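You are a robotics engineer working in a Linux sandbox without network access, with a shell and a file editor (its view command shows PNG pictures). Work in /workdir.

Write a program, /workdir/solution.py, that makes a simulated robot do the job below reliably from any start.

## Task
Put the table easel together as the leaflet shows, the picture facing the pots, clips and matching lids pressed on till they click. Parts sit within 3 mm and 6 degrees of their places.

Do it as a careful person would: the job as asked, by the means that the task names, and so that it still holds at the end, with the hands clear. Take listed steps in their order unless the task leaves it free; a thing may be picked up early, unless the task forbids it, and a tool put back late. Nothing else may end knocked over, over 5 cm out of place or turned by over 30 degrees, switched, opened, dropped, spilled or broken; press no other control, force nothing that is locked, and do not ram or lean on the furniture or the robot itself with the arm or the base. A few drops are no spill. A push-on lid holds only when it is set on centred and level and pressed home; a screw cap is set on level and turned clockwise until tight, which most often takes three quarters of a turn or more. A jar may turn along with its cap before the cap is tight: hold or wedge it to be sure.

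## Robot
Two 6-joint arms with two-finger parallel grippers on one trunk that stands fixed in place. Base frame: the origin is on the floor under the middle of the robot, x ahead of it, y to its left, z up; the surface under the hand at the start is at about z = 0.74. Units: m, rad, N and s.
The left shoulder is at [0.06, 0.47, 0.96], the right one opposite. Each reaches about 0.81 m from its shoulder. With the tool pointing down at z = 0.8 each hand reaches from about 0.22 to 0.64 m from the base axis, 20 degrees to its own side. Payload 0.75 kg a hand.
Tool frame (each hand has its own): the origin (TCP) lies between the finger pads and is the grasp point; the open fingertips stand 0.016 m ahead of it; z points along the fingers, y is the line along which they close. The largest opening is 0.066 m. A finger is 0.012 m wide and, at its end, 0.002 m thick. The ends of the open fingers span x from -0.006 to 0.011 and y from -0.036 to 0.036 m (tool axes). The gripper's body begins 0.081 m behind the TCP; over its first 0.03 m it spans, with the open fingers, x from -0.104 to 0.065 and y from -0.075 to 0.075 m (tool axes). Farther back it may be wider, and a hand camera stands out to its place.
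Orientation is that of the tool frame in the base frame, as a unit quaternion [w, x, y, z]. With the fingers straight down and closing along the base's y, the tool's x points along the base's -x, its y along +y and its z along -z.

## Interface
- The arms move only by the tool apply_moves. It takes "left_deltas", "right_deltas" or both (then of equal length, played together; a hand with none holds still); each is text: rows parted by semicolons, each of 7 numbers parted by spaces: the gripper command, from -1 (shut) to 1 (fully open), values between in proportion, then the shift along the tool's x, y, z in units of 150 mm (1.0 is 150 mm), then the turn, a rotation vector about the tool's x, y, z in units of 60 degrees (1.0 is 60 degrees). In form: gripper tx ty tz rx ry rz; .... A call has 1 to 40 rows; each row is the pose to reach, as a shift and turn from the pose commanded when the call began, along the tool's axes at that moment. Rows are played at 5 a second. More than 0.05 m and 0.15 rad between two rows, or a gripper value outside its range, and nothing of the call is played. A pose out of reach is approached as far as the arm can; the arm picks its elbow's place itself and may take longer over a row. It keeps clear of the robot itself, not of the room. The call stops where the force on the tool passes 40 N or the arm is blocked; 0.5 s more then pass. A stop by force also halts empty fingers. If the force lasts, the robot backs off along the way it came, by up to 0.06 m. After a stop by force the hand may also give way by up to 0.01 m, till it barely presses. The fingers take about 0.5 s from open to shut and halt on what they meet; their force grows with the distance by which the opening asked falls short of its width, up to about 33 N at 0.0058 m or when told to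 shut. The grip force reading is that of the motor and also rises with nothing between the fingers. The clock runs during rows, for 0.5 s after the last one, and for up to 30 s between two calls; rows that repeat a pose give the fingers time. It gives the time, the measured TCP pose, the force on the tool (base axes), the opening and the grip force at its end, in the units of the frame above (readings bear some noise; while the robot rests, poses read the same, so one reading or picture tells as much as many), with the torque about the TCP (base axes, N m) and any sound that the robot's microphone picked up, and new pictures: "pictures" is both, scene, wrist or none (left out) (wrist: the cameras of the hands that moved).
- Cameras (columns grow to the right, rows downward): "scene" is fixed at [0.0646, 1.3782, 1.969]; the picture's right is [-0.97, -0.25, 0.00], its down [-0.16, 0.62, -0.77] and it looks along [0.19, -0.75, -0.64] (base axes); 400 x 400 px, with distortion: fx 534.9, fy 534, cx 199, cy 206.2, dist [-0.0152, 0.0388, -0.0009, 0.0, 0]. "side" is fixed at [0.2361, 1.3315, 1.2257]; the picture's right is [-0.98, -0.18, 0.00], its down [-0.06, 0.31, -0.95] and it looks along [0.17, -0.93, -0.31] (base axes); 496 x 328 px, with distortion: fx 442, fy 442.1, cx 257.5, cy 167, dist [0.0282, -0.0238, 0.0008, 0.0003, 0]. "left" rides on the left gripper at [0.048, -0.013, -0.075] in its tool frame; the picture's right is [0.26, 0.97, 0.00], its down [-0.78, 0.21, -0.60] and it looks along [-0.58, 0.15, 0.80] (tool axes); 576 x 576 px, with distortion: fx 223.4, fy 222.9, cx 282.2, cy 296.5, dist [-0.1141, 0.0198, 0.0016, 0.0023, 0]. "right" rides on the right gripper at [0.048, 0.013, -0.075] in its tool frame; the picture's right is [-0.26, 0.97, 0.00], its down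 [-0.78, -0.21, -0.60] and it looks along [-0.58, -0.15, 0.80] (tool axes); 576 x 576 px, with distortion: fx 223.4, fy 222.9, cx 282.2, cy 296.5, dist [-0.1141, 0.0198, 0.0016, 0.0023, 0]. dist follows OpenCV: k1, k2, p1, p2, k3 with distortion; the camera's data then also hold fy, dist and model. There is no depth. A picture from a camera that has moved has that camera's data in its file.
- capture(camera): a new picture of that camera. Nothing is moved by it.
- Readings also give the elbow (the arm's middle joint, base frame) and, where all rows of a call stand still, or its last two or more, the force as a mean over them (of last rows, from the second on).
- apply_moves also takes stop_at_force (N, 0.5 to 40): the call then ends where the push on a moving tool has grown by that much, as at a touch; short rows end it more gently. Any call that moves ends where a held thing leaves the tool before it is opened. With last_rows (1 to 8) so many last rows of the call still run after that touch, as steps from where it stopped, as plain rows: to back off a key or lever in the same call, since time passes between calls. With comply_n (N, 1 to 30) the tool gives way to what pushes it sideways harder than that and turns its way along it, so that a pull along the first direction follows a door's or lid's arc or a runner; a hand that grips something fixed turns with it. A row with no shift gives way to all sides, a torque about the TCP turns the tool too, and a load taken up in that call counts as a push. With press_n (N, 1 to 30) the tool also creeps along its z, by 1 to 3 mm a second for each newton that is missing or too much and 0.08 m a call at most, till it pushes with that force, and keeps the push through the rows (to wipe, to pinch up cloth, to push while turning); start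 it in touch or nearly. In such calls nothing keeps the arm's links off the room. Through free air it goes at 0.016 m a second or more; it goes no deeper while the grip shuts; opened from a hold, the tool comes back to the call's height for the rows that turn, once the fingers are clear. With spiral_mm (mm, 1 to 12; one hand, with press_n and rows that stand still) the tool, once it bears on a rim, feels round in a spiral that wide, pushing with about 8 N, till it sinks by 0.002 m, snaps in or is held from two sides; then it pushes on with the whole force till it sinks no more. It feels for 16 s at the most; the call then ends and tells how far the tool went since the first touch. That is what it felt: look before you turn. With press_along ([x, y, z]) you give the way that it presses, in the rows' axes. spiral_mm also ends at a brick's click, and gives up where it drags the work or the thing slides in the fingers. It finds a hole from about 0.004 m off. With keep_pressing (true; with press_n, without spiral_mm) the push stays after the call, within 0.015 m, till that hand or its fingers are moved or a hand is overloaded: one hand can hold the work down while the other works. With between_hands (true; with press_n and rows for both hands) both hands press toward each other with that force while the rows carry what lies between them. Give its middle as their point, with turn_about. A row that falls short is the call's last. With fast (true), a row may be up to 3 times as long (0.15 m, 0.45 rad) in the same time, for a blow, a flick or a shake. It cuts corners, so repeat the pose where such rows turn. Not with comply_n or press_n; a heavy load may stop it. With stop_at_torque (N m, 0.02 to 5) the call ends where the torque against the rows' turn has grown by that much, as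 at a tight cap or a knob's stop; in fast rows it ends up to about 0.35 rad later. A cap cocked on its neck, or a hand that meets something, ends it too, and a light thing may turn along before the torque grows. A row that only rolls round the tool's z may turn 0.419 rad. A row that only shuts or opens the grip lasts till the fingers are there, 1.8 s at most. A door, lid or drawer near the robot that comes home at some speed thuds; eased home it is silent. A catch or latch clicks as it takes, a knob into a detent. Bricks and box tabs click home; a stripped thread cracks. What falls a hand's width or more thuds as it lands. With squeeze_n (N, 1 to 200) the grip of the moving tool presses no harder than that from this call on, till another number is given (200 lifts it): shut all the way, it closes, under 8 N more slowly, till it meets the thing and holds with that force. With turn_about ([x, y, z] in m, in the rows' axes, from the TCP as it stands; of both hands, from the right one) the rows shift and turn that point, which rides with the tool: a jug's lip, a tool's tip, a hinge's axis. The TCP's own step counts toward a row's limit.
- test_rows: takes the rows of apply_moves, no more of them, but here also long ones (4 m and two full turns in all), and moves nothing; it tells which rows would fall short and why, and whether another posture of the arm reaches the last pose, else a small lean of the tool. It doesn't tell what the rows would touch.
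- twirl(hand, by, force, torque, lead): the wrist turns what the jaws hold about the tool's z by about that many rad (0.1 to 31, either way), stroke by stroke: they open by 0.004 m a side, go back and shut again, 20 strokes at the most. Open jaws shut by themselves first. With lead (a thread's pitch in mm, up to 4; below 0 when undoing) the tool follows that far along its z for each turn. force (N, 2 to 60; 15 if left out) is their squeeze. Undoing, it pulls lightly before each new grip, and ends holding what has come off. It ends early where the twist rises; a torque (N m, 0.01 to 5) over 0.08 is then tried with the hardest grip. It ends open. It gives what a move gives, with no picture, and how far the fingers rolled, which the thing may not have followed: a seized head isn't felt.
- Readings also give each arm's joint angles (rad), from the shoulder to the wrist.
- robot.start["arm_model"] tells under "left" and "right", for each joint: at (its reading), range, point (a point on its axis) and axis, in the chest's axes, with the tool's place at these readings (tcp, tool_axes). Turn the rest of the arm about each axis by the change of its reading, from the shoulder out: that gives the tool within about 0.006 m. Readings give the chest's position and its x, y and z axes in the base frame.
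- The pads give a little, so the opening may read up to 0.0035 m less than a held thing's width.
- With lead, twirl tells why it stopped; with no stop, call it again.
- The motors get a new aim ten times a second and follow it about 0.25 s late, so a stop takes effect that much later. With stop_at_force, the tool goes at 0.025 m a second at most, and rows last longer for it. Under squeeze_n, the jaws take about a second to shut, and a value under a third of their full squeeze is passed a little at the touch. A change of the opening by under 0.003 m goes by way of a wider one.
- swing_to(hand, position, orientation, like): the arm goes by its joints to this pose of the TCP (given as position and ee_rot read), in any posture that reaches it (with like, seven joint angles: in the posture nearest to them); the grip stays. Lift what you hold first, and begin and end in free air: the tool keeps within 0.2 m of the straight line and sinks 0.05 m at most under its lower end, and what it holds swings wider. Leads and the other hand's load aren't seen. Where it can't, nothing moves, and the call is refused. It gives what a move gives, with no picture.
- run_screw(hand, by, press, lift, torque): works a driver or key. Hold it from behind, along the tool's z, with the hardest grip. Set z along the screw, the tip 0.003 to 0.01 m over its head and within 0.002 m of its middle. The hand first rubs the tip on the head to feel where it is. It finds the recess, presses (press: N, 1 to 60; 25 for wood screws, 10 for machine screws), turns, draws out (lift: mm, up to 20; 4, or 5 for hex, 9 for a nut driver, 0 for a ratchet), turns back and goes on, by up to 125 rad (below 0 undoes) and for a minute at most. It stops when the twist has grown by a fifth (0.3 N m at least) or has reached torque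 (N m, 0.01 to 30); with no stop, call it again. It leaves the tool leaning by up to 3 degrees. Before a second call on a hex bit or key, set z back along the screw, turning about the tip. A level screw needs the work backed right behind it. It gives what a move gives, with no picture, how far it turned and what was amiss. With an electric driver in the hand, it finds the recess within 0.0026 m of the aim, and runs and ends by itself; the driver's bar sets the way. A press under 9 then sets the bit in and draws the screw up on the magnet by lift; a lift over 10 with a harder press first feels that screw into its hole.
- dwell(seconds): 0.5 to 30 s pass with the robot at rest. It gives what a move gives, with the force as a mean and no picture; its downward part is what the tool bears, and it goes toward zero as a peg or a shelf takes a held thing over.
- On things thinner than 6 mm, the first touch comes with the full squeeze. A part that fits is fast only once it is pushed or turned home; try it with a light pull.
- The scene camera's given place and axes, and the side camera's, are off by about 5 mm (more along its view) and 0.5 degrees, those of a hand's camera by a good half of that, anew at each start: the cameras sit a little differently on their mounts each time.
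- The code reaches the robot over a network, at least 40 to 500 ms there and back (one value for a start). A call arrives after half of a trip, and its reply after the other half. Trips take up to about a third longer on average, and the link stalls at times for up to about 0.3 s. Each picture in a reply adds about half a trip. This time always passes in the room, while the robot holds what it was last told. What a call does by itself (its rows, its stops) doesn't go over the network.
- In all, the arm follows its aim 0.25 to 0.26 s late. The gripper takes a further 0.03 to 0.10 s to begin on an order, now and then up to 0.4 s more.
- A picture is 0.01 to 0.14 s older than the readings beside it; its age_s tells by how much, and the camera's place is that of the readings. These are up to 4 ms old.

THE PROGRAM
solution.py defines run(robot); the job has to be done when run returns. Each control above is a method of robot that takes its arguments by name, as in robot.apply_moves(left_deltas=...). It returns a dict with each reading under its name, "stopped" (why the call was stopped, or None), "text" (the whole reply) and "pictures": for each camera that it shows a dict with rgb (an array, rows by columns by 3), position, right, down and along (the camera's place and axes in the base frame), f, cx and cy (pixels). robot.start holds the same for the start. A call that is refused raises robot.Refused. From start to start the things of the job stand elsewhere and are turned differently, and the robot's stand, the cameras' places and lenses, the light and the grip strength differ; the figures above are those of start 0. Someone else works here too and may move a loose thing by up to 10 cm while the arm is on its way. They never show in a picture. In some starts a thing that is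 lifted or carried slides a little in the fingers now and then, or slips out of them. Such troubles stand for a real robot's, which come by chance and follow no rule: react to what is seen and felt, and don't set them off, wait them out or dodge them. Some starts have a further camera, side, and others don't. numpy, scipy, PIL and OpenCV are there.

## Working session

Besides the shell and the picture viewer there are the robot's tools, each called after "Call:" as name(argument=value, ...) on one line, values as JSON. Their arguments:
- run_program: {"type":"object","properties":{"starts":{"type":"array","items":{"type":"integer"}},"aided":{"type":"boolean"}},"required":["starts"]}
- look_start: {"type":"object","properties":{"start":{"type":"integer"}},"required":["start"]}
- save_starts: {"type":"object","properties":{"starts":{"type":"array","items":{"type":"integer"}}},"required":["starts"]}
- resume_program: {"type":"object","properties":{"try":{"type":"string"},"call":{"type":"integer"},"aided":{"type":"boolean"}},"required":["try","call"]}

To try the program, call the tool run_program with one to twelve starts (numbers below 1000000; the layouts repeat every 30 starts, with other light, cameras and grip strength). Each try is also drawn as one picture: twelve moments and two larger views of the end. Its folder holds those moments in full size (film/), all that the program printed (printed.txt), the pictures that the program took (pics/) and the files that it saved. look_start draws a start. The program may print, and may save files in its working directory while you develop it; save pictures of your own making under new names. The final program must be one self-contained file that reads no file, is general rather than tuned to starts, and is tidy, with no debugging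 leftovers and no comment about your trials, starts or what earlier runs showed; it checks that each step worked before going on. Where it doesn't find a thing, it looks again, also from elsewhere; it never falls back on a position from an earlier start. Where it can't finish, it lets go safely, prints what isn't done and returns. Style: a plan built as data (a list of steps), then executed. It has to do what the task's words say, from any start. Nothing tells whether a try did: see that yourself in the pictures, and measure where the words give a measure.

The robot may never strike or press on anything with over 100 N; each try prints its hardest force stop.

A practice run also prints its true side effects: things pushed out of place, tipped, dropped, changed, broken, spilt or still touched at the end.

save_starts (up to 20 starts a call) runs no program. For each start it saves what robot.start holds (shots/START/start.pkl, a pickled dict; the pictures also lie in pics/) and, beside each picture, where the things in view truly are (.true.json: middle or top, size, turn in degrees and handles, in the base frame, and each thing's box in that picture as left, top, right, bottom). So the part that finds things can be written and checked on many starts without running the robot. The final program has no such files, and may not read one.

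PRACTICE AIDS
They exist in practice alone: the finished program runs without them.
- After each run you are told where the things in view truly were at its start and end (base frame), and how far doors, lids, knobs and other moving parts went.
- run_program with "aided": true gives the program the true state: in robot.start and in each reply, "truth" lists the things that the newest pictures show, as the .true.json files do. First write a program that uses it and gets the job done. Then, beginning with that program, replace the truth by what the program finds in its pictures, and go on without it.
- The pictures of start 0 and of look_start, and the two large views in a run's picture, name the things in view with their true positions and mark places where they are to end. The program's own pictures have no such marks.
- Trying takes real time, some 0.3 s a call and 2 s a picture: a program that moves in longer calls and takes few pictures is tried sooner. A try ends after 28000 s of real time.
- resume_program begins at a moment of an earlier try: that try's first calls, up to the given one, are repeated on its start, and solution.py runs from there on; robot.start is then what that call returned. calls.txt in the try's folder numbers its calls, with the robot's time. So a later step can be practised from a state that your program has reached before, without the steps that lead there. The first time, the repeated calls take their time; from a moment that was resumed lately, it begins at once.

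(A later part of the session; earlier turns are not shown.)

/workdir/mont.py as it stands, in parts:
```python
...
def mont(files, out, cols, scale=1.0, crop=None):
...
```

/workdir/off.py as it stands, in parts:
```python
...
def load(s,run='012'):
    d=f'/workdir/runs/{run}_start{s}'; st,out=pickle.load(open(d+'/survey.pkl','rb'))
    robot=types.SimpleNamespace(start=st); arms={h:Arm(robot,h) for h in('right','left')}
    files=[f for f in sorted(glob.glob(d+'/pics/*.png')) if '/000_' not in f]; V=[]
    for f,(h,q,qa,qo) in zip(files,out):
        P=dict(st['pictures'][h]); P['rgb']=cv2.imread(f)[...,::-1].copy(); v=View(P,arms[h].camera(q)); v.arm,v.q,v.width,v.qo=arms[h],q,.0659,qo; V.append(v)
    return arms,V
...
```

```bash
cd /workdir && cat src/a_pose.py src/b_kin.py src/c_shape.py
```

```text
"""Puts the table easel together.

The hand cameras find every part by fitting its known shape to colours and edges. The arms are calibrated
against the easel's base, the base is turned to where both arms reach it, and each part is then picked up,
lined up over its place under both hand cameras, pressed home and checked.
"""
import itertools

import cv2
import numpy as np
from scipy.ndimage import gaussian_filter1d
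from scipy.optimize import least_squares
from scipy.spatial import cKDTree
from scipy.spatial.transform import Rotation

MM = 1e-3
DEG = np.pi / 180
TABLE = 0.74
X, Y, Z = np.eye(3)
norm = np.linalg.norm
RANDOM = np.random.default_rng(0)


class Trouble(Exception):
    """A step did not go as planned."""


# ---------------------------------------------------------------- poses (4 x 4 matrices, single or stacked)

def pose(place=(0, 0, 0), turn=(0, 0, 0)):
    """The pose with this origin and rotation vector."""
    place, turn = np.broadcast_arrays(np.asarray(place, float), np.asarray(turn, float))
    T = np.zeros(place.shape[:-1] + (4, 4))
    T[..., :3, :3] = Rotation.from_rotvec(turn.reshape(-1, 3).copy()).as_matrix().reshape(place.shape + (3,))
    T[..., :3, 3] = place
    T[..., 3, 3] = 1
    return T


def spin(axis, angle):
    return pose(turn=np.multiply.outer(angle, axis))


def frame(place, x, y, z):
    T = np.eye(4)
    u, _, v = np.linalg.svd(np.column_stack([x, y, z]))
    T[:3, :3], T[:3, 3] = u @ v, place
    return T


def inv(T):
    return np.linalg.inv(T)


def apply(T, points):
    return points @ np.swapaxes(T[..., :3, :3], -1, -2) + T[..., None, :3, 3]


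def nudge(T, twist):
    """T shifted, and turned about its own origin, along the outer axes."""
    out = pose(turn=twist[..., 3:]) @ T
    out[..., :3, 3] = T[..., :3, 3] + twist[..., :3]
    return out


def shifted(T, by):
    return pose(by) @ T


def twist_to(A, B):
    """The twist that nudges A to B."""
    turn = Rotation.from_matrix(B[..., :3, :3] @ np.swapaxes(A[..., :3, :3], -1, -2)).as_rotvec()
    return np.concatenate([B[..., :3, 3] - A[..., :3, 3], turn], -1)


def apart(A, B):
    """Distance and angle between two poses."""
    twist = twist_to(A, B)
    return norm(twist[..., :3], axis=-1), norm(twist[..., 3:], axis=-1)


def yaw_of(T):
    return np.arctan2(T[..., 1, 0], T[..., 0, 0])


def wrap(angle):
    return (angle + np.pi) % (2 * np.pi) - np.pi


def unit(v):
    return v / (norm(v, axis=-1, keepdims=True) + 1e-12)


def dot(a, b):
    return (a * b).sum(-1)


def spread(shift, turn):
    """Standard deviations of a pose, from mm and degrees (one number or three each)."""
    return np.r_[np.broadcast_to(shift, 3) * MM, np.broadcast_to(turn, 3) * DEG]


# ---------------------------------------------------------------- the arms' kinematics

UPPER_ARM, FOREARM, HAND = np.hypot(0.3, 0.05955), 0.3, 0.1998
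ELBOW_BEND = np.arctan2(0.05955, 0.3)
LOWEST = np.array([-2.9, -1.6, 0.2, -2.3, 0.22, -2.9])
HIGHEST = np.array([2.9, 1.15, 2.9, 2.3, 2.08, 2.9])
REACH = 0.585


def turned(axis, angle):
    """Like spin about a base axis, but quicker for many angles."""
    T = np.zeros(np.shape(angle) + (4, 4)) + np.eye(4)
    i, j = (axis + 1) % 3, (axis + 2) % 3
    T[..., i, i] = T[..., j, j] = np.cos(angle)
    T[..., j, i] = np.sin(angle)
    T[..., i, j] = -np.sin(angle)
    return T


class Chain:
    """An ideal arm. Joint angles are the six that move; they may be stacked."""

    def __init__(self, side):
        self.side = side
        self.shoulder = np.array([0.06, 0.47 * side, 0.96])

    def links(self, q):
        """Poses of the turret, the forearm (at the elbow), the wrist and the tool."""
        q = np.moveaxis(q, -1, 0)
        turret = shifted(turned(2, -self.side * q[0]), self.shoulder)
        forearm = turret @ turned(1, q[1] + ELBOW_BEND) @ shifted(turned(1, q[2] - ELBOW_BEND), Z * UPPER_ARM)
        wrist = forearm @ shifted(turned(2, -self.side * q[3]), Z * FOREARM)
        return turret, forearm, wrist, wrist @ turned(1, q[4]) @ shifted(turned(2, -self.side * q[5]), Z * HAND)

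    def tool(self, q):
        return self.links(q)[3]

    def stretch(self, T):
        return norm(T[..., :3, 3] - T[..., :3, 2] * HAND - self.shoulder, axis=-1)

    def joints(self, T):
        x, y, z = np.moveaxis(T[..., :3, 3] - T[..., :3, 2] * HAND - self.shoulder, -1, 0)
        span = self.stretch(T)
        corner = lambda near, far: np.arccos(np.clip((near ** 2 + span ** 2 - far ** 2) / (2 * near * span), -1, 1))
        heading, slope = np.arctan2(y, x), np.arctan2(np.hypot(x, y), z)
        lift, fore = slope - corner(UPPER_ARM, FOREARM) - ELBOW_BEND, slope + corner(FOREARM, UPPER_ARM)
        M = turned(1, -fore) @ turned(2, -heading) @ T
        return np.stack([-self.side * heading, lift, fore - lift, -self.side * np.arctan2(M[..., 1, 2], M[..., 0, 2]),
                         np.arccos(np.clip(M[..., 2, 2], -1, 1)), -self.side * np.arctan2(M[..., 2, 1], -M[..., 2, 0])], -1)

    def levers(self, q):
        """The lever with which the arm's weight loads each joint."""
        turret, forearm, wrist, tool = self.links(q)
        elbow, joint, hand = forearm[..., :3, 3], wrist[..., :3, 3], wrist[..., :3, 3] + 0.09 * tool[..., :3, 2]
        ahead, moment = turret[..., :3, 0], np.cross(Z, hand - joint)
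        out = np.zeros(np.shape(q))
        out[..., 1] = dot(0.4 * elbow + 0.3 * joint + 0.3 * hand - self.shoulder, ahead)
        out[..., 2] = dot((joint + hand) / 2 - elbow, ahead)
        out[..., 3] = -self.side * dot(moment, wrist[..., :3, 2])
        out[..., 4] = dot(moment, wrist[..., :3, 1])
        return out

    def rest_offset(self, q, direction):
        """Where soft joints with friction come to rest, relative to their command, after moving in a direction."""
        levers = self.levers(q)
        middle = [0, 0.006, 0.007, 0, 0.0005, -0.0007] + levers * [0, 0.05, 0, 0.09, 0.03, 0]
        return middle - direction * ([0.003, 0.010, 0.009, 0.004, 0.0055, 0.0042] + levers * [0, 0.03, 0, 0, 0, 0])


# ---------------------------------------------------------------- shapes

class Shape:
    """A rigid shape, as points along its edges (to match with pictures) and triangles (to tell what hides what).

    It is drawn in mm and kept in m."""
    SPACING = 2.5

    def __init__(self):
        self.edges, self.facets = [], []

    def edge(self, a, b, normal, other, convex=True):
        count = max(1, int(norm(b - a) / self.SPACING))
        for t in (np.arange(count) + 0.5) / count:
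            self.edges.append(np.r_[(a + t * (b - a)) * MM, unit(b - a), normal, other, convex, norm(b - a) / count * MM])

    def face(self, loop, normal, weight=1):
        """A fan of signed triangles, so that concave faces and holes need no cutting up."""
        fan = [(loop[0], b, c) for b, c in zip(loop[1:], loop[2:])]
        areas = np.array([np.cross(b - a, c - a) @ normal for a, b, c in fan])
        for (a, b, c), area in zip(fan, areas):
            if abs(area) > 1e-9:
                self.facets.append(np.r_[a * MM, b * MM, c * MM, normal, weight * np.sign(area * areas.sum())])

    def prism(self, outline, axis, low, high, pocket=False, top=None):
        """An outline drawn out along an axis, where it may taper to `top`; a pocket is cut into the face at `high`."""
        up = np.eye(3)[axis]
        lower = np.insert(np.array(outline, float), axis, low, axis=1)
        upper = np.insert(np.array(outline if top is None else top, float), axis, high, axis=1)
        after = np.roll(lower, -1, 0)
        walls = unit(np.cross(after - lower, upper - lower)) * np.sign(np.cross(lower, after).sum(0) @ up) * (-1 if pocket else 1)
        self.face(upper, up, -1 if pocket else 1)
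        self.face(lower, up if pocket else -up)
        for i in range(len(lower)):
            self.face(np.array([lower[i - 1], lower[i], upper[i], upper[i - 1]]), walls[i - 1])
            self.edge(upper[i - 1], upper[i], up, walls[i - 1])
            if not pocket:
                self.edge(lower[i - 1], lower[i], -up, walls[i - 1])
                self.edge(lower[i], upper[i], walls[i - 1], walls[i], (after[i] - lower[i]) @ walls[i - 1] < 0)
        return self

    def lathe(self, profile, count=32):
        """A closed profile of (radius, height), going up on the outside, turned about z."""
        profile = np.array(profile, float)
        ring = lambda r, z, shift=0: np.insert(circle(0, 0, r, count, shift), 2, z, axis=1)
        steps = unit(np.roll(profile, -1, 0) - profile)
        normals = [ring(dz, -dr, 0.5) for dr, dz in steps]
        for k, (radius, height) in enumerate(profile):
            here, there = ring(radius, height), ring(*profile[(k + 1) % len(profile)])
            convex = steps[k - 1, 0] * steps[k, 1] > steps[k - 1, 1] * steps[k, 0]
            for i in range(count):
                if radius > 0 or norm(there[i, :2]) > 0:
                    self.face(np.array([here[i - 1], here[i], there[i], there[i - 1]]), normals[k][i - 1])
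                if radius > 0:
                    self.edge(here[i - 1], here[i], normals[k - 1][i - 1], normals[k][i - 1], convex)
                if steps[k, 1] > 0.9 and radius > 0:
                    self.edge(here[i], there[i], normals[k][i - 1], normals[k][i])
        return self

    def paint(self, outline, axis, level, facing):
        """A border between two colours on a face."""
        loop = np.insert(np.array(outline, float), axis, level, axis=1)
        for i in range(len(loop)):
            self.edge(loop[i - 1], loop[i], facing * np.eye(3)[axis], facing * np.eye(3)[axis], False)
        return self

    def done(self):
        edges, facets = np.array(self.edges), np.array(self.facets)
        self.points, self.tangents, self.normals, self.others = np.split(edges[:, :12], 4, 1)
        self.convex, self.lengths = edges[:, 12] > 0, edges[:, 13]
        bend = dot(self.normals, self.others)
        self.sharp = (bend < 0.6) | (bend > 0.99999)
        self.ranks = np.arange(len(edges)) * 0.618034 % 1
        self.corners, self.facing, self.weights = facets[:, :9].reshape(-1, 3, 3), facets[:, 9:12], facets[:, 12]
        self.low, self.high = self.corners.min((0, 1)), self.corners.max((0, 1))
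        self.middle, self.radius = (self.low + self.high) / 2, norm(self.high - self.low) / 2
        return self

    def hides(self, eye, points):
        """Which points the shape hides from the eye (all in its own frame)."""
        rays = points - eye
        hidden = np.zeros(len(points), bool)
        near = norm(np.cross(unit(rays), self.middle - eye), axis=1) < self.radius
        if near.any():
            depth = dot(self.corners[:, 0] - eye, self.facing)
            front = depth < 0
            a, b, c = np.moveaxis(self.corners[front] - eye, 1, 0)
            rays = rays[near]
            sides = [rays @ np.cross(u, v).T > 0 for u, v in ((a, b), (b, c), (c, a))]
            before = (rays - unit(rays) * 0.7 * MM) @ self.facing[front].T < depth[front]
            hidden[near] = ((sides[0] == sides[1]) & (sides[1] == sides[2]) & before) @ self.weights[front] > 0.5
        return hidden


def circle(x, y, radius, count=24, shift=0):
    angles = (np.arange(count) + shift) * 2 * np.pi / count
    return np.c_[x + radius * np.cos(angles), y + radius * np.sin(angles)]


def rectangle(x0, x1, y0, y1):
    return [(x0, y0), (x1, y0), (x1, y1), (x0, y1)]


def notch(start, end, rim, floor, chamfer):
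    """The corners of a notch whose mouth is chamfered, in the order from start to end."""
    wide, deep = chamfer * np.sign(end - start), rim + chamfer * np.sign(floor - rim)
    return [(start - wide, rim), (start, deep), (start, floor), (end, floor), (end, deep), (end + wide, rim)]
```

```bash
cd /workdir && cat src/d_parts.py src/e_view.py
```

```text
# ---------------------------------------------------------------- the parts (drawn in mm)

def box(x0, x1, y0, y1, z0, z1, radius=0, tip=0):
    """A box, grown sideways by a radius and tipped about x: its pose, its half sizes and the radius."""
    low, high = np.array([x0, y0, z0]) * MM, np.array([x1, y1, z1]) * MM
    return pose((low + high) / 2, X * tip * DEG), (high - low) / 2, radius * MM


def grips(points, closing, width, angles=range(-90, 91, 10)):
    """Tool poses that pinch these points, from above and leaning to either side, each with the width between the pads."""
    ahead = frame((0, 0, 0), np.cross(closing, -Z), closing, -Z) if abs(closing[2]) < 0.5 else frame((0, 0, 0), X, Z, -Y)
    return [(pose(np.array(point) * MM) @ ahead @ spin(Y, angle * DEG) @ spin(Z, flip) @ pose(-PINCH), width * MM)
            for point in points for angle in angles for flip in (0, np.pi)]


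class Kind:
    """What is known of a sort of thing: its shape, its colour, boxes that enclose it, and how it can lie and be held."""

    def __init__(self, name, colour, shape, boxes, turns=1, lying=(), fitting=(), other=()):
        self.name, self.colour, self.shape, self.boxes = name, colour, shape.done(), boxes
        self.symmetries = spin(Z, np.arange(turns) * 2 * np.pi / turns)
        self.round = turns > 2
        stances = [np.eye(4)] + [pose(turn=np.array(turn) * DEG) for turn in lying]
        self.stances = [shifted(T, Z * (TABLE - apply(T, shape.points)[:, 2].min())) for T in stances]
        self.grips = np.array([T for T, _ in [*fitting, *other]])
        self.widths = np.array([width for _, width in [*fitting, *other]])
        self.fitting = np.arange(len(self.grips)) < len(fitting)
        self.skin = shape.points[shape.ranks < shape.lengths / (12 * MM)]


def finger(sign, width):
    """The blade of a finger and its root, in the tool's frame."""
    section = lambda x0, x1, y0, y1: rectangle(x0, x1, sign * (width / MM / 2 + y0), sign * (width / MM / 2 + y1))
    blade = Shape().prism(section(-22.8, 18.8, 5.7, 26.5), 2, -40, 16, top=section(-2, 7.7, 0, 1.65))
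    return blade.done(), Shape().prism(section(-28, 25, 6.5, 27.5), 2, -70, -39).done()


PINCH = np.array([2.8, 0, 11]) * MM
WELLS = {'yellow': -75, 'red': 0, 'brown': 75}
SLOPE = 15 * DEG
ALL_ROUND = range(-180, 180, 15)


def base_shape():
    shape = Shape().prism(rectangle(-130, 130, -102.5, 102.5), 2, 0, 20)
    for x in (-90, 90):
        shape.prism(rectangle(x - 5, x + 5, 12, 72.6), 2, 6, 20, pocket=True)
    for x in WELLS.values():
        shape.prism(circle(x, -67.5, 21), 2, 8, 20, pocket=True).paint(circle(x, -67.5, 29), 2, 20, 1)
    return shape


def side_shape():
    tab = [(-16.5, 13), (-16.5, 3), (-13.5, 0), (40.4, 0), (43.4, 3), (43.4, 13)]
    top = [(63.5, 13), (50.3, 153), *notch(35.5, 25.4, 153, 140.8, 2), (4.3, 153)]
    foot = [(-26.6, 36.8), *notch(-37.5, -47.6, 36.8, 24.7, 2), (-63.5, 36.8), (-63.5, 13)]
    return Shape().prism(tab + top + foot, 0, -4.5, 4.5)


def rail_shape():
    bottom = [(-110, 0), *notch(-95.1, -84.9, 0, 10, 2), *notch(84.9, 95.1, 0, 10, 2), (110, 0)]
    return Shape().prism(bottom + [(110, 34), (-110, 34)], 1, -4.5, 4.5)


def picture_shape():
    top = [(105, 148), *notch(76, 44.3, 148, 143, 1.8), *notch(-44.3, -76, 148, 143, 1.8), (-105, 148)]
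    shape = Shape().prism([(-105, 0), (105, 0)] + top, 1, -3, 3)
    for outline in rectangle(-97.5, 97.5, 9.5, 138.1), circle(-35, 84, 11.5), circle(39, 71.1, 9.1):
        shape.paint(outline, 1, -3, -1)
    return shape


def rest_shape():
    bar = [(-75, 10), (75, 10), (75, 26), *[p for y in (52, 0, -52) for p in notch(y + 5, y - 5, 26, 14, 0.1)], (-75, 26)]
    return Shape().prism(rectangle(-75, 75, -75, 75), 2, 0, 10).prism(bar, 0, -70, -50).prism(bar, 0, 50, 70)


BASE = Kind('base', 'pale', base_shape(), [box(-130, 130, -102.5, 102.5, 0, 20)])
SIDE = Kind('side', 'green', side_shape(),
            [box(-4.5, 4.5, -63.5, 63.5, 13, 37), box(-4.5, 4.5, -16.5, 43.4, 0, 13), box(-4.5, 4.5, 4, 57, 37, 153),
             box(-4.5, 4.5, -11, 21, 31, 151, tip=-15), box(-4.5, 4.5, 40, 58, 14, 152, tip=5.4)],
            lying=[(0, 90, 0), (0, -90, 0)],
            fitting=grips([(0, 13.5, 80), (0, 13.5, 100), (0, 15, 120)], X, 9),
            other=grips([(0, 45, 60), (0, 35, 115), (0, -5, 35)], X, 9, ALL_ROUND)
            + grips([(0, 25, 130)], Y, 53, ALL_ROUND) + grips([(0, -30, 25)], Z, 24, ALL_ROUND))
RAIL = Kind('rail', 'orange', rail_shape(), [box(-110, 110, -4.5, 4.5, 0, 34)], 2, lying=[(90, 0, 0)],
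            fitting=grips([(0, 0, 17)], Y, 9),
            other=grips([(x, 0, 18) for x in (-90, -60, -30, 30, 60, 90)], Y, 9, range(-75, 76, 15))
            + grips([(x, 0, 17) for x in (-60, 0, 60)], Z, 34, ALL_ROUND))
PICTURE = Kind('picture', 'pale', picture_shape(), [box(-105, 105, -3, 3, 0, 148)], lying=[(90, 0, 0), (-90, 0, 0)],
               fitting=grips([(0, 0, 120), (-25, 0, 120), (25, 0, 120)], Y, 6),
               other=grips([(-75, 0, 110), (75, 0, 110)], Y, 6, range(-120, 121, 15)))
CLIP = Kind('clip', 'grey', Shape().prism([(-9, 0), *notch(-3.4, 3.4, 0, 16, 2.3), (9, 0), (9, 30), (-9, 30)], 0, -15, 15),
            [box(-15, 15, -9, 9, 0, 30)], 2, lying=[(90, 0, 0), (0, 90, 0), (180, 0, 0)],
            fitting=grips([(0, 0, 20)], Y, 18) + grips([(0, 0, 22)], X, 30),
            other=grips([(0, 0, 15)], Y, 18, ALL_ROUND) + grips([(0, 0, 20)], X, 30, ALL_ROUND) + grips([(0, 0, 15)], Z, 30, ALL_ROUND))
POT_SHAPE = Shape().lathe([(0, 0), (20, 0), (20, 35.3), (18, 35.3), (18, 44), (15, 44), (15, 37), (0, 37)])
LID_SHAPE = Shape().lathe([(18.5, 0), (22, 0), (22, 12.6), (7.2, 12.6), (7.2, 9), (18.5, 9)])
POTS = {colour: Kind(colour + ' pot', colour, POT_SHAPE, [box(0, 0, 0, 0, 0, 44, 20)], 24, lying=[(90, 0, 0)],
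                     fitting=grips([(0, 0, 25)], Y, 40, range(-60, 61, 5)), other=grips([(0, 0, 18)], Y, 40, ALL_ROUND))
        for colour in WELLS}
LIDS = {colour: Kind(colour + ' lid', colour, LID_SHAPE, [box(0, 0, 0, 0, 0, 12.6, 22)], 24, lying=[(180, 0, 0)],
                     fitting=grips([(0, 0, 8.5)], Y, 44, range(-60, 61, 5)), other=grips([(0, 0, 6.3)], Y, 44, ALL_ROUND))
        for colour in WELLS}
BLOCK = Kind('slotted block', 'wood', Shape().prism(rectangle(-70, 70, -57.5, 57.5), 2, 0, 30), [box(-70, 70, -57.5, 57.5, 0, 30)], 2)
REST = Kind('slotted rest', 'wood', rest_shape(), [box(-75, 75, -75, 75, 0, 14), box(-70, -50, -75, 75, 0, 26), box(50, 70, -75, 75, 0, 26)], 2)
LEAFLET = Kind('leaflet', 'pale', Shape().prism([(-96.5, 0), (96.5, 0), (30, 265)], 0, -210, 210), [box(-210, 210, -96.5, 96.5, 0, 265)])


class Thing:
    """A thing on the table. Its pose is kept relative to what carries it: a hand, the base, or nothing."""

    def __init__(self, kind, T):
        self.kind, self.carrier, self.relative = kind, None, T

    @property
    def T(self):
        return self.relative if self.carrier is None else self.carrier.T @ self.relative

    @T.setter
    def T(self, T):
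        self.relative = T if self.carrier is None else inv(self.carrier.T) @ T

    def ride(self, carrier):
        T, self.carrier = self.T, carrier
        self.T = T

    def boxes(self, T=None):
        T = self.T if T is None else T
        return [(T @ place, half, radius) for place, half, radius in self.kind.boxes]


# ---------------------------------------------------------------- distances

TABLE_TOP = box(-2000, 2000, -2000, 2000, 0, TABLE / MM)
TRUNK = [box(-200, 178, -600, 600, 780, 842), box(60, 60, 470, 470, 830, 1000, 85), box(60, 60, -470, -470, 830, 1000, 85)]


def distances(points, solid):
    """Signed distances of points from a box."""
    T, half, radius = solid
    over = abs((points - T[:3, 3]) @ T[:3, :3]) - half
    x, y, z = over[..., 0], over[..., 1], over[..., 2]
    flat = np.hypot(np.maximum(x, 0), np.maximum(y, 0)) + np.minimum(np.maximum(x, y), 0) - radius
    return np.hypot(np.maximum(flat, 0), np.maximum(z, 0)) + np.minimum(np.maximum(flat, z), 0)


def clearance(centres, radii, boxes, enough=0.04):
    """For each set of balls, the least distance to any box, up to `enough`."""
    least = np.full(len(centres), enough)
    if len(centres):
        low, high = centres.min(1) - np.max(radii) - enough, centres.max(1) + np.max(radii) + enough
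        for solid in boxes:
            middle, extent = solid[0][:3, 3], abs(solid[0][:3, :3]) @ solid[1] + solid[2]
            near = ((low < middle + extent) & (high > middle - extent)).all(1) & (least > -0.02)
            if near.any():
                least[near] = np.minimum(least[near], (distances(centres[near], solid) - radii).min(1))
    return least


def hand_balls(width):
    """Balls (centre and radius) that fill the gripper, in the tool's frame, for one opening or several."""
    depth = np.array([0, 0.07, 0.15, 0.25, 0.37, 0.5, 0.65, 0.82, 1])[:, None]
    tips, roots = rectangle(-2, 7.7, 0, 1.7) + [(2.8, 0)], rectangle(-23, 21, 5.7, 26.5) + [(0, 5.7)]
    blade = np.vstack([np.r_[tip, 16, 0] + depth * np.r_[np.subtract(root, tip), -56, 0] for tip, root in zip(tips, roots)])
    jaw = np.vstack([blade, [(x, 17, z, 12) for x in (-19, -2, 15) for z in (-48, -66)], [(x, 28, -88, 15) for x in (-12, 12)]]) * MM
    jaw = jaw + np.multiply.outer(width, [[0, 0.5, 0, 0]])
    body = [(x, y, -97, 19) for x in (-17, 12) for y in (-40, -14, 14, 40)] + [(50, y, -93, 19) for y in (-14, 14)]
    body += [(x, y, z, 23) for x, z in ((-92, -116), (-70, -110)) for y in (-8, 8)]
    body += [(-46, 0, -120, 18), (0, 0, -130, 42), (0, 0, -170, 36), (0, 0, -205, 40)]
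    return np.concatenate([jaw, jaw * [1, -1, 1, 1], np.broadcast_to(np.array(body) * MM, jaw.shape[:-2] + (len(body), 4))], -2)


# ---------------------------------------------------------------- pictures

class View:
    """A picture with its camera's lens and pose."""

    def __init__(self, picture, T):
        self.rgb, self.T = np.ascontiguousarray(picture['rgb']), T
        self.focal = np.array([picture['f'], picture.get('fy', picture['f'])])
        self.centre = np.array([picture['cx'], picture['cy']]) - 0.7
        self.lens = np.array(picture['dist'], float)
        self.size = np.array(self.rgb.shape[1::-1])
        self.free = np.ones(self.rgb.shape[:2], np.uint8)

    def project(self, points, T=None):
        """Pixels of points; those behind the camera or far to its side land outside the picture."""
        T = self.T if T is None else T
        local = (points - T[:3, 3]) @ T[:3, :3]
        depth = np.maximum(local[..., 2], np.hypot(local[..., 0], local[..., 1]) / 2.5 + 1e-9)
        x, y = local[..., 0] / depth, local[..., 1] / depth
        k1, k2, p1, p2, k3 = self.lens
        r = x * x + y * y
        gain = 1 + r * (k1 + r * (k2 + r * k3))
        bent = [x * gain + 2 * p1 * x * y + p2 * (r + 2 * x * x), y * gain + p1 * (r + 2 * y * y) + 2 * p2 * x * y]
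        return np.stack(bent, -1) * self.focal + self.centre

    def shows(self, pixels, border=4):
        inside = ((pixels > border) & (pixels < self.size - 1 - border)).all(-1)
        column, row = np.moveaxis(np.where(inside[..., None], pixels + 0.5, 0).astype(int), -1, 0)
        return inside & (self.free[row, column] > 0)

    def outline(self, shape, T, blockers=(), spacing=4):
        """The visible edge points of a shape: their numbers, pixels, normals in the picture, and which lie on its rim."""
        eye = apply(inv(T), self.T[:3, 3])[0]
        sight = eye - shape.points
        front, other = dot(shape.normals, sight) > 0, dot(shape.others, sight) > 0
        rim = (front != other) & shape.convex
        length = shape.lengths * norm(np.cross(shape.tangents, sight), axis=1) / dot(sight, sight) * self.focal[0]
        chosen = np.flatnonzero((rim | front & other & shape.sharp) & (shape.ranks < length / spacing))
        chosen = chosen[self.shows(self.project(apply(T, shape.points[chosen])))]
        for body, place in [(shape, T), *blockers]:
            local = apply(inv(place), np.vstack([self.T[:3, 3], apply(T, shape.points[chosen])]))
            chosen = chosen[~body.hides(local[0], local[1:])]
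        points = shape.points[chosen]
        pixels = self.project(apply(T, points))
        along = unit(self.project(apply(T, points + shape.tangents[chosen] * 1e-5)) - pixels)
        normals = along[:, ::-1] * [1, -1]
        outward = np.cross(shape.tangents[chosen], sight[chosen])
        outward *= np.sign(dot(outward, shape.normals[chosen] + shape.others[chosen]))[:, None]
        normals[dot(normals, self.project(apply(T, points + outward * 1e-4)) - pixels) < 0] *= -1
        return chosen, pixels, normals, rim[chosen]

    def profiles(self, image, pixels, normals, steps):
        """The image along each normal, averaged a little across it."""
        lines = pixels[:, None] + normals[:, None] * steps[:, None]
        across = normals[:, None, ::-1] * [1, -1]
        return sum(cv2.remap(image, (lines + k * across).astype(np.float32), None, cv2.INTER_CUBIC,
                             borderMode=cv2.BORDER_REPLICATE).astype(np.float32) for k in (-1, 0, 1)) / 3

    def peaks(self, pixels, normals, reach):
        """Edges along each normal, per half pixel: their exact offsets, and their strength from 0 to 1."""
        steps = np.arange(-np.ceil(reach) - 2, np.ceil(reach) + 2.1, 0.5)
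        slope = norm(gaussian_filter1d(self.profiles(self.rgb, pixels, normals, steps), 1.3, axis=1, order=1), axis=2)[:, 3:-3] * 2
        before, here, after = slope[:, :-2], slope[:, 1:-1], slope[:, 2:]
        exact = steps[4:-4] + np.clip(0.25 * (before - after) / np.minimum(before - 2 * here + after, -1e-6), -0.3, 0.3)
        return exact, ((here >= before) & (here > after) & (here > 3.5)) * here ** 2 / (here ** 2 + 60)

    def plausible(self, colour, pixels, normals, rim, reach):
        return 1

    def hide(self, points):
        """Takes the hull of these points out of what the picture shows."""
        pixels = self.project(points[(points - self.T[:3, 3]) @ self.T[:3, 2] > 0])
        if len(pixels) > 2:
            hull = cv2.convexHull(pixels.astype(np.int32))
            cv2.polylines(cv2.fillConvexPoly(self.free, hull, 0), [hull], True, 0, 9)


def lonely(pixels, normals, rim):
    """Which edge points have no parallel edge so close by that the two could be mixed up."""
    i, j = cKDTree(pixels).query_pairs(4.5, output_type='ndarray').T
    gap = abs(dot(pixels[i] - pixels[j], normals[i]))
    close = (gap > 0.5) & (gap < 2.8) & (abs(dot(normals[i], normals[j])) > 0.95)
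    keep = np.ones(len(pixels), bool)
    keep[i[close]] = keep[j[close]] = False
    return keep | rim


def sensitivity(view, points, normals, origin):
    """How far edge points move along their normals in the picture, per twist about an origin."""
    pixels = view.project(points)
    slope = np.stack([dot(view.project(points + axis * 1e-6) - pixels, normals) * 1e6 for axis in np.eye(3)], 1)
    return np.hstack([slope, np.cross(points - origin, slope)])
```

```bash
cd /workdir && cat src/f_match.py src/g_arm.py solution.py off.py t1.py
```

```text
# ---------------------------------------------------------------- fitting shapes to pictures

def search(slopes, exact, strength, start, sd, count=240):
    """The twist under which most edge points meet an edge of the picture.

    Many guesses each pair one point after another with an edge, taking next a point that they are still unsure
    of; now and then the guesses that fit all points best replace the others."""
    reach = (strength.shape[1] - 1) / 4
    twists, covariances = np.tile(start, (count, 1)), np.tile(np.diag(sd ** 2), (count, 1, 1))
    each, points = np.arange(count), np.arange(len(slopes))
    for blur in (5, 3.5, 2.5, 2):
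        for _ in range(5):
            offered = RANDOM.integers(len(slopes), size=(count, 7))
            pulls = slopes[offered] @ covariances
            variances = dot(pulls, slopes[offered]) + 1.2
            best = each, variances.argmax(1)
            point, pull, variance = offered[best], pulls[best], variances[best][:, None]
            surprise = exact[point] - dot(slopes[point], twists)[:, None]
            odds = np.cumsum(strength[point] ** 2 * np.exp(-surprise ** 2 / variance / 2), 1)
            drawn = (odds < RANDOM.random((count, 1)) * (odds[:, -1:] + 0.08)).sum(1)
            gain = pull / variance * (drawn < odds.shape[1])[:, None]
            twists += gain * surprise[each, np.minimum(drawn, odds.shape[1] - 1)][:, None]
            covariances -= gain[:, :, None] * pull[:, None]
        table = np.pad(strength, ((0, 0), (12, 12)))
        table = np.max([np.roll(table, k, 1) * np.exp(-(k / blur) ** 2) for k in range(-6, 7)], 0)
        columns = np.clip(np.rint((twists @ slopes.T + reach) * 2 + 12).astype(int), 0, table.shape[1] - 1)
        merit = table[points, columns].mean(1) - 0.004 * (((twists - start) / sd) ** 2).sum(1)
        keep = np.argsort(-merit)[each % (count // 5)]
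        twists, covariances = twists[keep], covariances[keep]
    return twists[0]


class Sighting:
    """A shape fitted to one picture: its pose, how well it fits, and what the picture tells about that pose."""

    def __init__(self, view, kind, T, sd, blockers=()):
        self.view, self.kind, self.T, self.quality, self.count = view, kind, T, 0, 0
        expected, scale = T, 1
        for stage in ('search', 'search', 'search', 2.5, 1.6):
            index, pixels, normals, rim = view.outline(kind.shape, self.T, blockers)
            keep = lonely(pixels, normals, rim)
            index, pixels, normals, rim = index[keep], pixels[keep], normals[keep], rim[keep]
            if len(index) < 10:
                return
            slopes = sensitivity(view, apply(self.T, kind.shape.points[index]), normals, self.T[:3, 3])
            reach = min(2.2 * np.percentile(norm(slopes * sd * scale, axis=1), 80), 40) + 2 if stage == 'search' else stage
            if stage == 'search' and scale < 1 and reach < 5:
                continue
            exact, strength = view.peaks(pixels, normals, reach)
            strength *= view.plausible(kind.colour, pixels, normals, rim, reach)
            if stage == 'search':
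                self.T, scale = nudge(self.T, search(slopes, exact, strength, np.zeros(6), sd * scale)), scale * 0.4
                continue
            nearest = np.arange(len(index)), (strength * np.exp(-(exact / reach) ** 2)).argmax(1)
            offsets, strength, twist = exact[nearest], strength[nearest], np.zeros(6)
            for _ in range(4):
                weights = strength / (1 + ((offsets - slopes @ twist) * 3 / reach) ** 2)
                self.information, self.pull = slopes.T * weights @ slopes, slopes.T * weights @ offsets
                twist = np.linalg.solve(self.information + np.diag(sd ** -2), self.pull + twist_to(self.T, expected) / sd ** 2)
            self.T, self.pull = nudge(self.T, twist), self.pull - self.information @ twist
        self.count = len(index)
        self.quality = np.mean(np.minimum(strength * 2, 1) * np.exp(-((offsets - slopes @ twist) / 1.1) ** 2))

    def weigh(self, slack):
        """Prepares `misfit` for a camera whose pose is unsure by so much."""
        lever = np.eye(6)
        lever[:3, 3:] = np.cross(self.T[:3, 3] - self.view.T[:3, 3], np.eye(3))
        covariance = np.linalg.inv(self.information + np.diag(spread(50, 50) ** -2))
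        self.best = covariance @ self.pull
        self.root = np.linalg.inv(np.linalg.cholesky(covariance + lever * slack ** 2 @ lever.T))
        return self

    def misfit(self, camera, T):
        """How far the picture disagrees with the camera and the shape being at these poses, in standard deviations."""
        return self.root @ (twist_to(self.T, self.view.T @ inv(camera) @ T) - self.best)


# ---------------------------------------------------------------- an arm

OPEN = 0.066
CALIBRATION_SPREAD = np.r_[np.full(6, 3 * DEG), 1e-6, 0.06, 0.06, 0.06, 0.06, 1e-6, spread(6, 0.2), spread(0.5, 0.3)]


class Arm(Chain):
    """An arm with its calibration. Poses are true ones, as far as the calibration knows."""

    def __init__(self, robot, name):
        super().__init__(1 if name == 'left' else -1)
        self.robot, self.name = robot, name
        self.calibration = np.zeros(len(CALIBRATION_SPREAD))
        self.opening, self.load, self.command = OPEN, None, None
        self.note(robot.start)
        self.given_mount = self.mount = inv(self.tool(self.q)) @ self.given_camera(robot.start['pictures'][name])

    @staticmethod
    def given_camera(picture):
        return frame(picture['position'], picture['right'], picture['down'], picture['along'])

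    def note(self, reply):
        self.q = np.delete(reply[self.name + '_joint angles'], 2)
        self.width = reply[self.name + '_width']
        self.force = np.array(reply[self.name + '_ft_force'])
        self.text = reply['text']
        return reply

    def bent(self, q, calibration):
        return q + calibration[:6] + calibration[6:12] * self.levers(q)

    def stand(self, calibration):
        return pose(self.shoulder) @ pose(calibration[12:15], calibration[15:18]) @ pose(-self.shoulder)

    def true(self, q, calibration=None):
        calibration = self.calibration if calibration is None else calibration
        return self.stand(calibration) @ self.tool(self.bent(q, calibration))

    def camera(self, q, calibration=None):
        calibration = self.calibration if calibration is None else calibration
        return self.true(q, calibration) @ pose(calibration[18:21], calibration[21:]) @ self.mount

    @property
    def T(self):
        return self.true(self.q)

    def solve(self, T):
        """The readings at which the tool is truly at T."""
        bent = self.joints(inv(self.stand(self.calibration)) @ T)
        q = bent - self.calibration[:6]
        return q + bent - self.bent(q, self.calibration)

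    def ease(self, T):
        """How far within reach and the joints' limits poses are (m; negative beyond), and their joint angles."""
        q = self.solve(T)
        limits = np.minimum(q - LOWEST, HIGHEST - q).min(-1)
        stretch = np.maximum(self.stretch(self.tool(q)), self.stretch(inv(self.stand(self.calibration)) @ T))
        return np.minimum(REACH - stretch, limits * 0.1), q

    def balls(self, q, width=None):
        """Centres and radii of balls that fill the gripper and the forearm."""
        hand = hand_balls(self.width if width is None else width)
        _, forearm, _, tool = self.links(self.bent(q, self.calibration))
        stand = self.stand(self.calibration)
        centres = [apply(stand @ tool, hand[..., :3]), apply(stand @ forearm, np.outer([0, 0.07, 0.13, 0.19, 0.25], Z))]
        return np.concatenate(centres, -2), np.r_[hand.reshape(-1, *hand.shape[-2:])[0, :, 3], np.full(5, 0.042)]

    def swing(self, q):
        """Goes to joint angles in free air; unlike rows, this does not depend on the pose last commanded."""
        q = q - self.rest_offset(q, 0)
        T = self.tool(q)
        self.note(self.robot.swing_to(hand=self.name, position=T[:3, 3].tolist(), like=np.insert(q, 2, 0).tolist(),
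                                      orientation=np.roll(Rotation.from_matrix(T[:3, :3]).as_quat(), 1).tolist()))
        self.command = T

    def play(self, commands, **options):
        """Plays commanded tool poses as rows. Returns why it was stopped, if it was."""
        for first in range(0, len(commands), 40):
            chunk = commands[first:first + 40]
            steps = twist_to(np.eye(4), inv(self.command) @ chunk) / np.repeat([0.15, np.pi / 3], 3)
            rows = ';'.join(' '.join('%.6f' % value for value in [2 * self.opening / OPEN - 1, *step]) for step in steps)
            reply = self.note(self.robot.apply_moves(**{self.name + '_deltas': rows}, **options))
            self.command = self.tool(self.q) if reply['stopped'] else chunk[-1]
            if reply['stopped']:
                return reply['stopped']

    def follow(self, path, **options):
        """Goes through joint angles, commanding ahead of each by what the joints will trail."""
        aims = path - self.rest_offset(path, np.clip(np.diff(np.vstack([self.q, path]), axis=0) / 0.002, -1, 1))
        commands, last = [], self.joints(self.command)
        for aim in aims:
            distance, angle = apart(self.tool(last), self.tool(aim))
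            commands.extend(np.linspace(last, aim, int(max(distance / 0.047, angle / 0.145)) + 2)[1:])
            last = aim
        return self.play(self.tool(np.array(commands)), **options)

    def between(self, start, end, step=0.04):
        """Joint angles evenly from start (left out) to end, with the tool moving about a step each time."""
        poses = self.tool(np.linspace(start, end, 9))
        distance, angle = apart(poses[:-1], poses[1:])
        return np.linspace(start, end, int(8 * max(distance.max(), angle.max() * 0.31) / step) + 2)[1:]

    def line(self, T, step=0.02, **options):
        """Moves the tool straight to a pose."""
        twist = twist_to(self.T, T)
        count = int(max(norm(twist[:3]), norm(twist[3:]) * 0.2) / step) + 1
        return self.follow(self.solve(nudge(self.T, np.outer(np.arange(1, count + 1) / count, twist))), **options)

    def fingers(self, opening, **options):
        self.opening = min(opening, OPEN)
        return self.play(self.tool(self.q - self.rest_offset(self.q, 0))[None], **options)

    def look(self):
        picture = self.robot.capture(camera=self.name)['pictures'][self.name]
        q = self.joints(self.given_camera(picture) @ inv(self.given_mount))
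        view = View(picture, self.camera(q))
        view.arm, view.q, view.width = self, q, self.width
        return view


import sys,os,pickle
sys.path.insert(0,'/workdir')
from core import *
def aimed(place,heading,lean,roll): return pose(place)@spin(Z,heading*DEG)@spin(Y,np.pi-lean*DEG)@spin(Z,roll*DEG)
SWEEP=[((.33,-.45,1.06),0,5,0),((.55,-.42,1.04),10,20,0),((.52,-.22,1.0),100,25,-30),((.50,-.16,1.06),10,25,0),((.42,-.05,1.0),45,25,75),((.33,-.08,1.06),10,5,0),((.30,-.06,.99),10,38,-70),((.36,-.24,.99),60,40,10)]
def run(robot):
    arms=[Arm(robot,h) for h in('right','left')]; out=[]
    Q={a:[a.solve(aimed(np.array(p)*[1,-a.side,1],-a.side*h,l,-a.side*r)) for p,h,l,r in SWEEP] for a in arms}
    for a in arms: a.swing(Q[a][0])
    for a,o in (arms,arms[::-1]):
        for k,q in enumerate(Q[a]):
            if k: a.follow(a.between(a.q,q))
            v=a.look(); out.append((a.name,v.q,a.q,o.q))
        a.follow(a.between(a.q,Q[a][0]))
    st={k:v for k,v in robot.start.items() if k!='pictures'}; st['pictures']={h:{k:v for k,v in p.items() if k!='rgb'} for h,p in robot.start['pictures'].items()}
    pickle.dump((st,out),open('survey.pkl','wb'))
from core import *
import pickle,glob,json,time,types
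from mont import mont
import layouts
STARTS=[0,2,5,7,9,13,18,19,21,26,28,29]
def load(s,run='012'):
    d=f'/workdir/runs/{run}_start{s}'; st,out=pickle.load(open(d+'/survey.pkl','rb'))
    robot=types.SimpleNamespace(start=st); arms={h:Arm(robot,h) for h in('right','left')}
    files=[f for f in sorted(glob.glob(d+'/pics/*.png')) if '/000_' not in f]; V=[]
    for f,(h,q,qa,qo) in zip(files,out):
        P=dict(st['pictures'][h]); P['rgb']=cv2.imread(f)[...,::-1].copy(); v=View(P,arms[h].camera(q)); v.arm,v.q,v.width,v.qo=arms[h],q,.0659,qo; V.append(v)
    return arms,V
def truth(s):
    out=[]
    for t in layouts.truth(s%30):
        n=t['name']; c=n.split()[0]
        k={'easel base':BASE,'green easel side':SIDE,'orange cross rail':RAIL,'picture board':PICTURE,'black picture clip':CLIP,'slotted rest':REST,'slotted block':BLOCK,'easel leaflet':LEAFLET}.get(n) or (LIDS if 'lid' in n else POTS)[c]
        R=spin(Z,t['yaw']*DEG)
        if k is RAIL and t['tilt']==90: R=R@spin(X,np.pi/2)
        out.append(Thing(k,pose(t['centre'])@R@pose(-k.shape.middle)))
    return out
def draw(v,items,w=400,g=.8,pad=12,full=False):
    P=np.vstack([v.outline(k.shape,T,(),2)[1] for k,T in items])
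    lo,s=(np.zeros(2,int),576) if full or not len(P) else (np.maximum(P.min(0)-pad,0).astype(int),None)
    s=s or int((P.max(0)+pad-lo).max())
    im=255*(v.rgb[...,::-1]/255.)**g; im[v.free==0]*=[1,.8,.8]; im=im[lo[1]:lo[1]+s,lo[0]:lo[0]+s].astype(np.uint8); k=w/s; im=cv2.resize(im,None,fx=k,fy=k,interpolation=cv2.INTER_CUBIC if k>1 else cv2.INTER_AREA)
    for u in P: cv2.circle(im,tuple(np.round(((u-lo+.5)*k-.5)*4).astype(int)),3,(255,0,255),-1,cv2.LINE_AA,2)
    return im
from off import *
tips=Shape()
for sg in(-1,1):
    b=finger(sg,.0659)[0]; tips.edges+=[e for e in b.edges if e[2]>-.026]; tips.facets+=b.facets
K=Kind('tips',None,tips,[]); K.shape.sharp[:]=False
for s in STARTS[:6]:
    arms,V=load(s); tb=[t for t in truth(s) if t.kind is BASE][0]; t0=time.time()
    for h,a in arms.items():
        VV=[v for v in V if v.arm is a]; out=[]
        for v in VV[:8:2]:
            v.T=a.mount; g=Sighting(v,K,np.eye(4),spread(3.5,.01)); out.append(np.r_[-g.T[:3,3]*1e3,g.quality].round(1))
        print(s,h,*out); a.mount=shifted(a.mount,np.median(out,0)[:3]/1e3)
        out=[]
        for v in VV:
            v.T=a.camera(v.q); v.free[485:]=0
            for sg in(-1,1):
                for p in finger(sg,.0659): v.hide(apply(a.true(v.q),p.points))
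            g=Sighting(v,BASE,tb.T,spread([25,25,12],3)); out.append((round(g.quality,2),g.count))
        print('   ',*['%.2f/%d'%o for o in out])
    print(time.time()-t0)
```

```bash
cd /workdir && cat mont.py layouts.py && ls runs && ls runs/012_start0/pics | head -50 && python3 -c "
from off import *
arms,V=load(0)
mont([v.rgb[...,::-1] for v in V],'v/a.png',4,.62)
"
```

```text
import sys, cv2, numpy as np
def mont(files, out, cols, scale=1.0, crop=None):
    ims=[]
    for f in files:
        im=cv2.imread(f) if isinstance(f,str) else f
        if crop: im=im[crop[1]:crop[3],crop[0]:crop[2]]
        im=cv2.resize(im,None,fx=scale,fy=scale,interpolation=cv2.INTER_CUBIC if scale>1 else cv2.INTER_AREA)
        ims.append(im)
    h=max(i.shape[0] for i in ims); w=max(i.shape[1] for i in ims)
    rows=(len(ims)+cols-1)//cols
    M=np.zeros((rows*h,cols*w,3),np.uint8)
    for k,i in enumerate(ims):
        M[(k//cols)*h:(k//cols)*h+i.shape[0],(k%cols)*w:(k%cols)*w+i.shape[1]]=i
    cv2.imwrite(out,M)
if __name__=='__main__':
    out=sys.argv[1]; cols=int(sys.argv[2]); sc=float(sys.argv[3]); fs=sys.argv[4:]
    crop=None
    if ',' in fs[0]: crop=[int(x) for x in fs[0].split(',')]; fs=fs[1:]
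    mont(fs,out,cols,sc,crop)
import json,pickle,numpy as np,cv2
def truth(s):
    T={}
    for c in ['scene','side','left','right']:
        try: t=json.load(open(f'shots/{s}/pics/000_{c}.true.json'))['things']
        except: continue
        for x in t: T[(x['name'],tuple(x['centre']))]=x
    return [T[k] for k in sorted(T)]
if __name__=='__main__':
  ims=[]
  col={'easel leaflet':(200,200,200),'easel base':(150,220,240),'green easel side':(0,160,0),'orange cross rail':(0,120,255),'picture board':(255,0,255),'slotted rest':(40,60,90),'slotted block':(40,60,90),'black picture clip':(0,0,0)}
  for s in range(30):
    im=np.full((260,320,3),255,np.uint8)
    P=lambda x,y:(int(160-y*260),int(240-x*260))
    for x in sorted(truth(s),key=lambda x:-x['size'][0]*x['size'][1]):
        c=x['centre'];a=np.radians(x['yaw']);sx,sy=x['size'][:2]
        if x['tilt']==90 and 'rail' in x['name']: sy=x['size'][2]
        n=x['name']
        cc=col.get(n) or {'yellow':(0,200,220),'red':(0,0,255),'brown':(40,70,120)}[n.split()[0]]
        if 'pot' in n:
            cv2.circle(im,P(*c[:2]),5,cc,-1 if 'lid' not in n else 1); 
            if x['tilt']: print(s,x)
            continue
        pts=[P(c[0]+u*sx/2*np.cos(a)-v*sy/2*np.sin(a),c[1]+u*sx/2*np.sin(a)+v*sy/2*np.cos(a)) for u,v in[(1,1),(1,-1),(-1,-1),(-1,1)]]
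        cv2.fillPoly(im,[np.array(pts)],cc)
        if x['tilt']: print(s,x['name'],x['centre'],x['yaw'],x['tilt'])
        if n=='easel base':
            for k in(-1,0,1): cv2.circle(im,P(c[0]+0.07*np.sin(a)+k*.075*np.cos(a),c[1]-0.07*np.cos(a)+k*.075*np.sin(a)),5,(0,0,200),1)
    cv2.circle(im,P(.06,.47),5,(0,0,0));cv2.circle(im,P(.06,-.47),5,(0,0,0))
    cv2.putText(im,str(s),(150,250),0,.6,(0,0,0),2); cv2.rectangle(im,(0,0),(319,259),(0,0,0))
    ims.append(im)
  from mont import mont
  mont(ims,'v/lay.png',5)
003_start7
004_start0
005_start0
006_start0
007_start0
008_start1
008_start2
008_start3
008_start4
009_start0
010_start0
011_start0
012_start0
012_start13
012_start18
012_start19
012_start2
012_start21
012_start26
012_start28
012_start29
012_start5
012_start7
012_start9
000_left.json
000_left.png
000_right.json
000_right.png
000_scene.json
000_scene.png
000_side.json
000_side.png
003_right.json
003_right.png
006_right.json
006_right.png
009_right.json
009_right.png
012_right.json
012_right.png
014_right.json
014_right.png
017_right.json
017_right.png
019_right.json
019_right.png
022_right.json
022_right.png
024_left.json
024_left.png
027_left.json
027_left.png
030_left.json
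030_left.png
033_left.json
033_left.png
035_left.json
035_left.png
038_left.json
038_left.png
040_left.json
040_left.png
043_left.json
043_left.png
```

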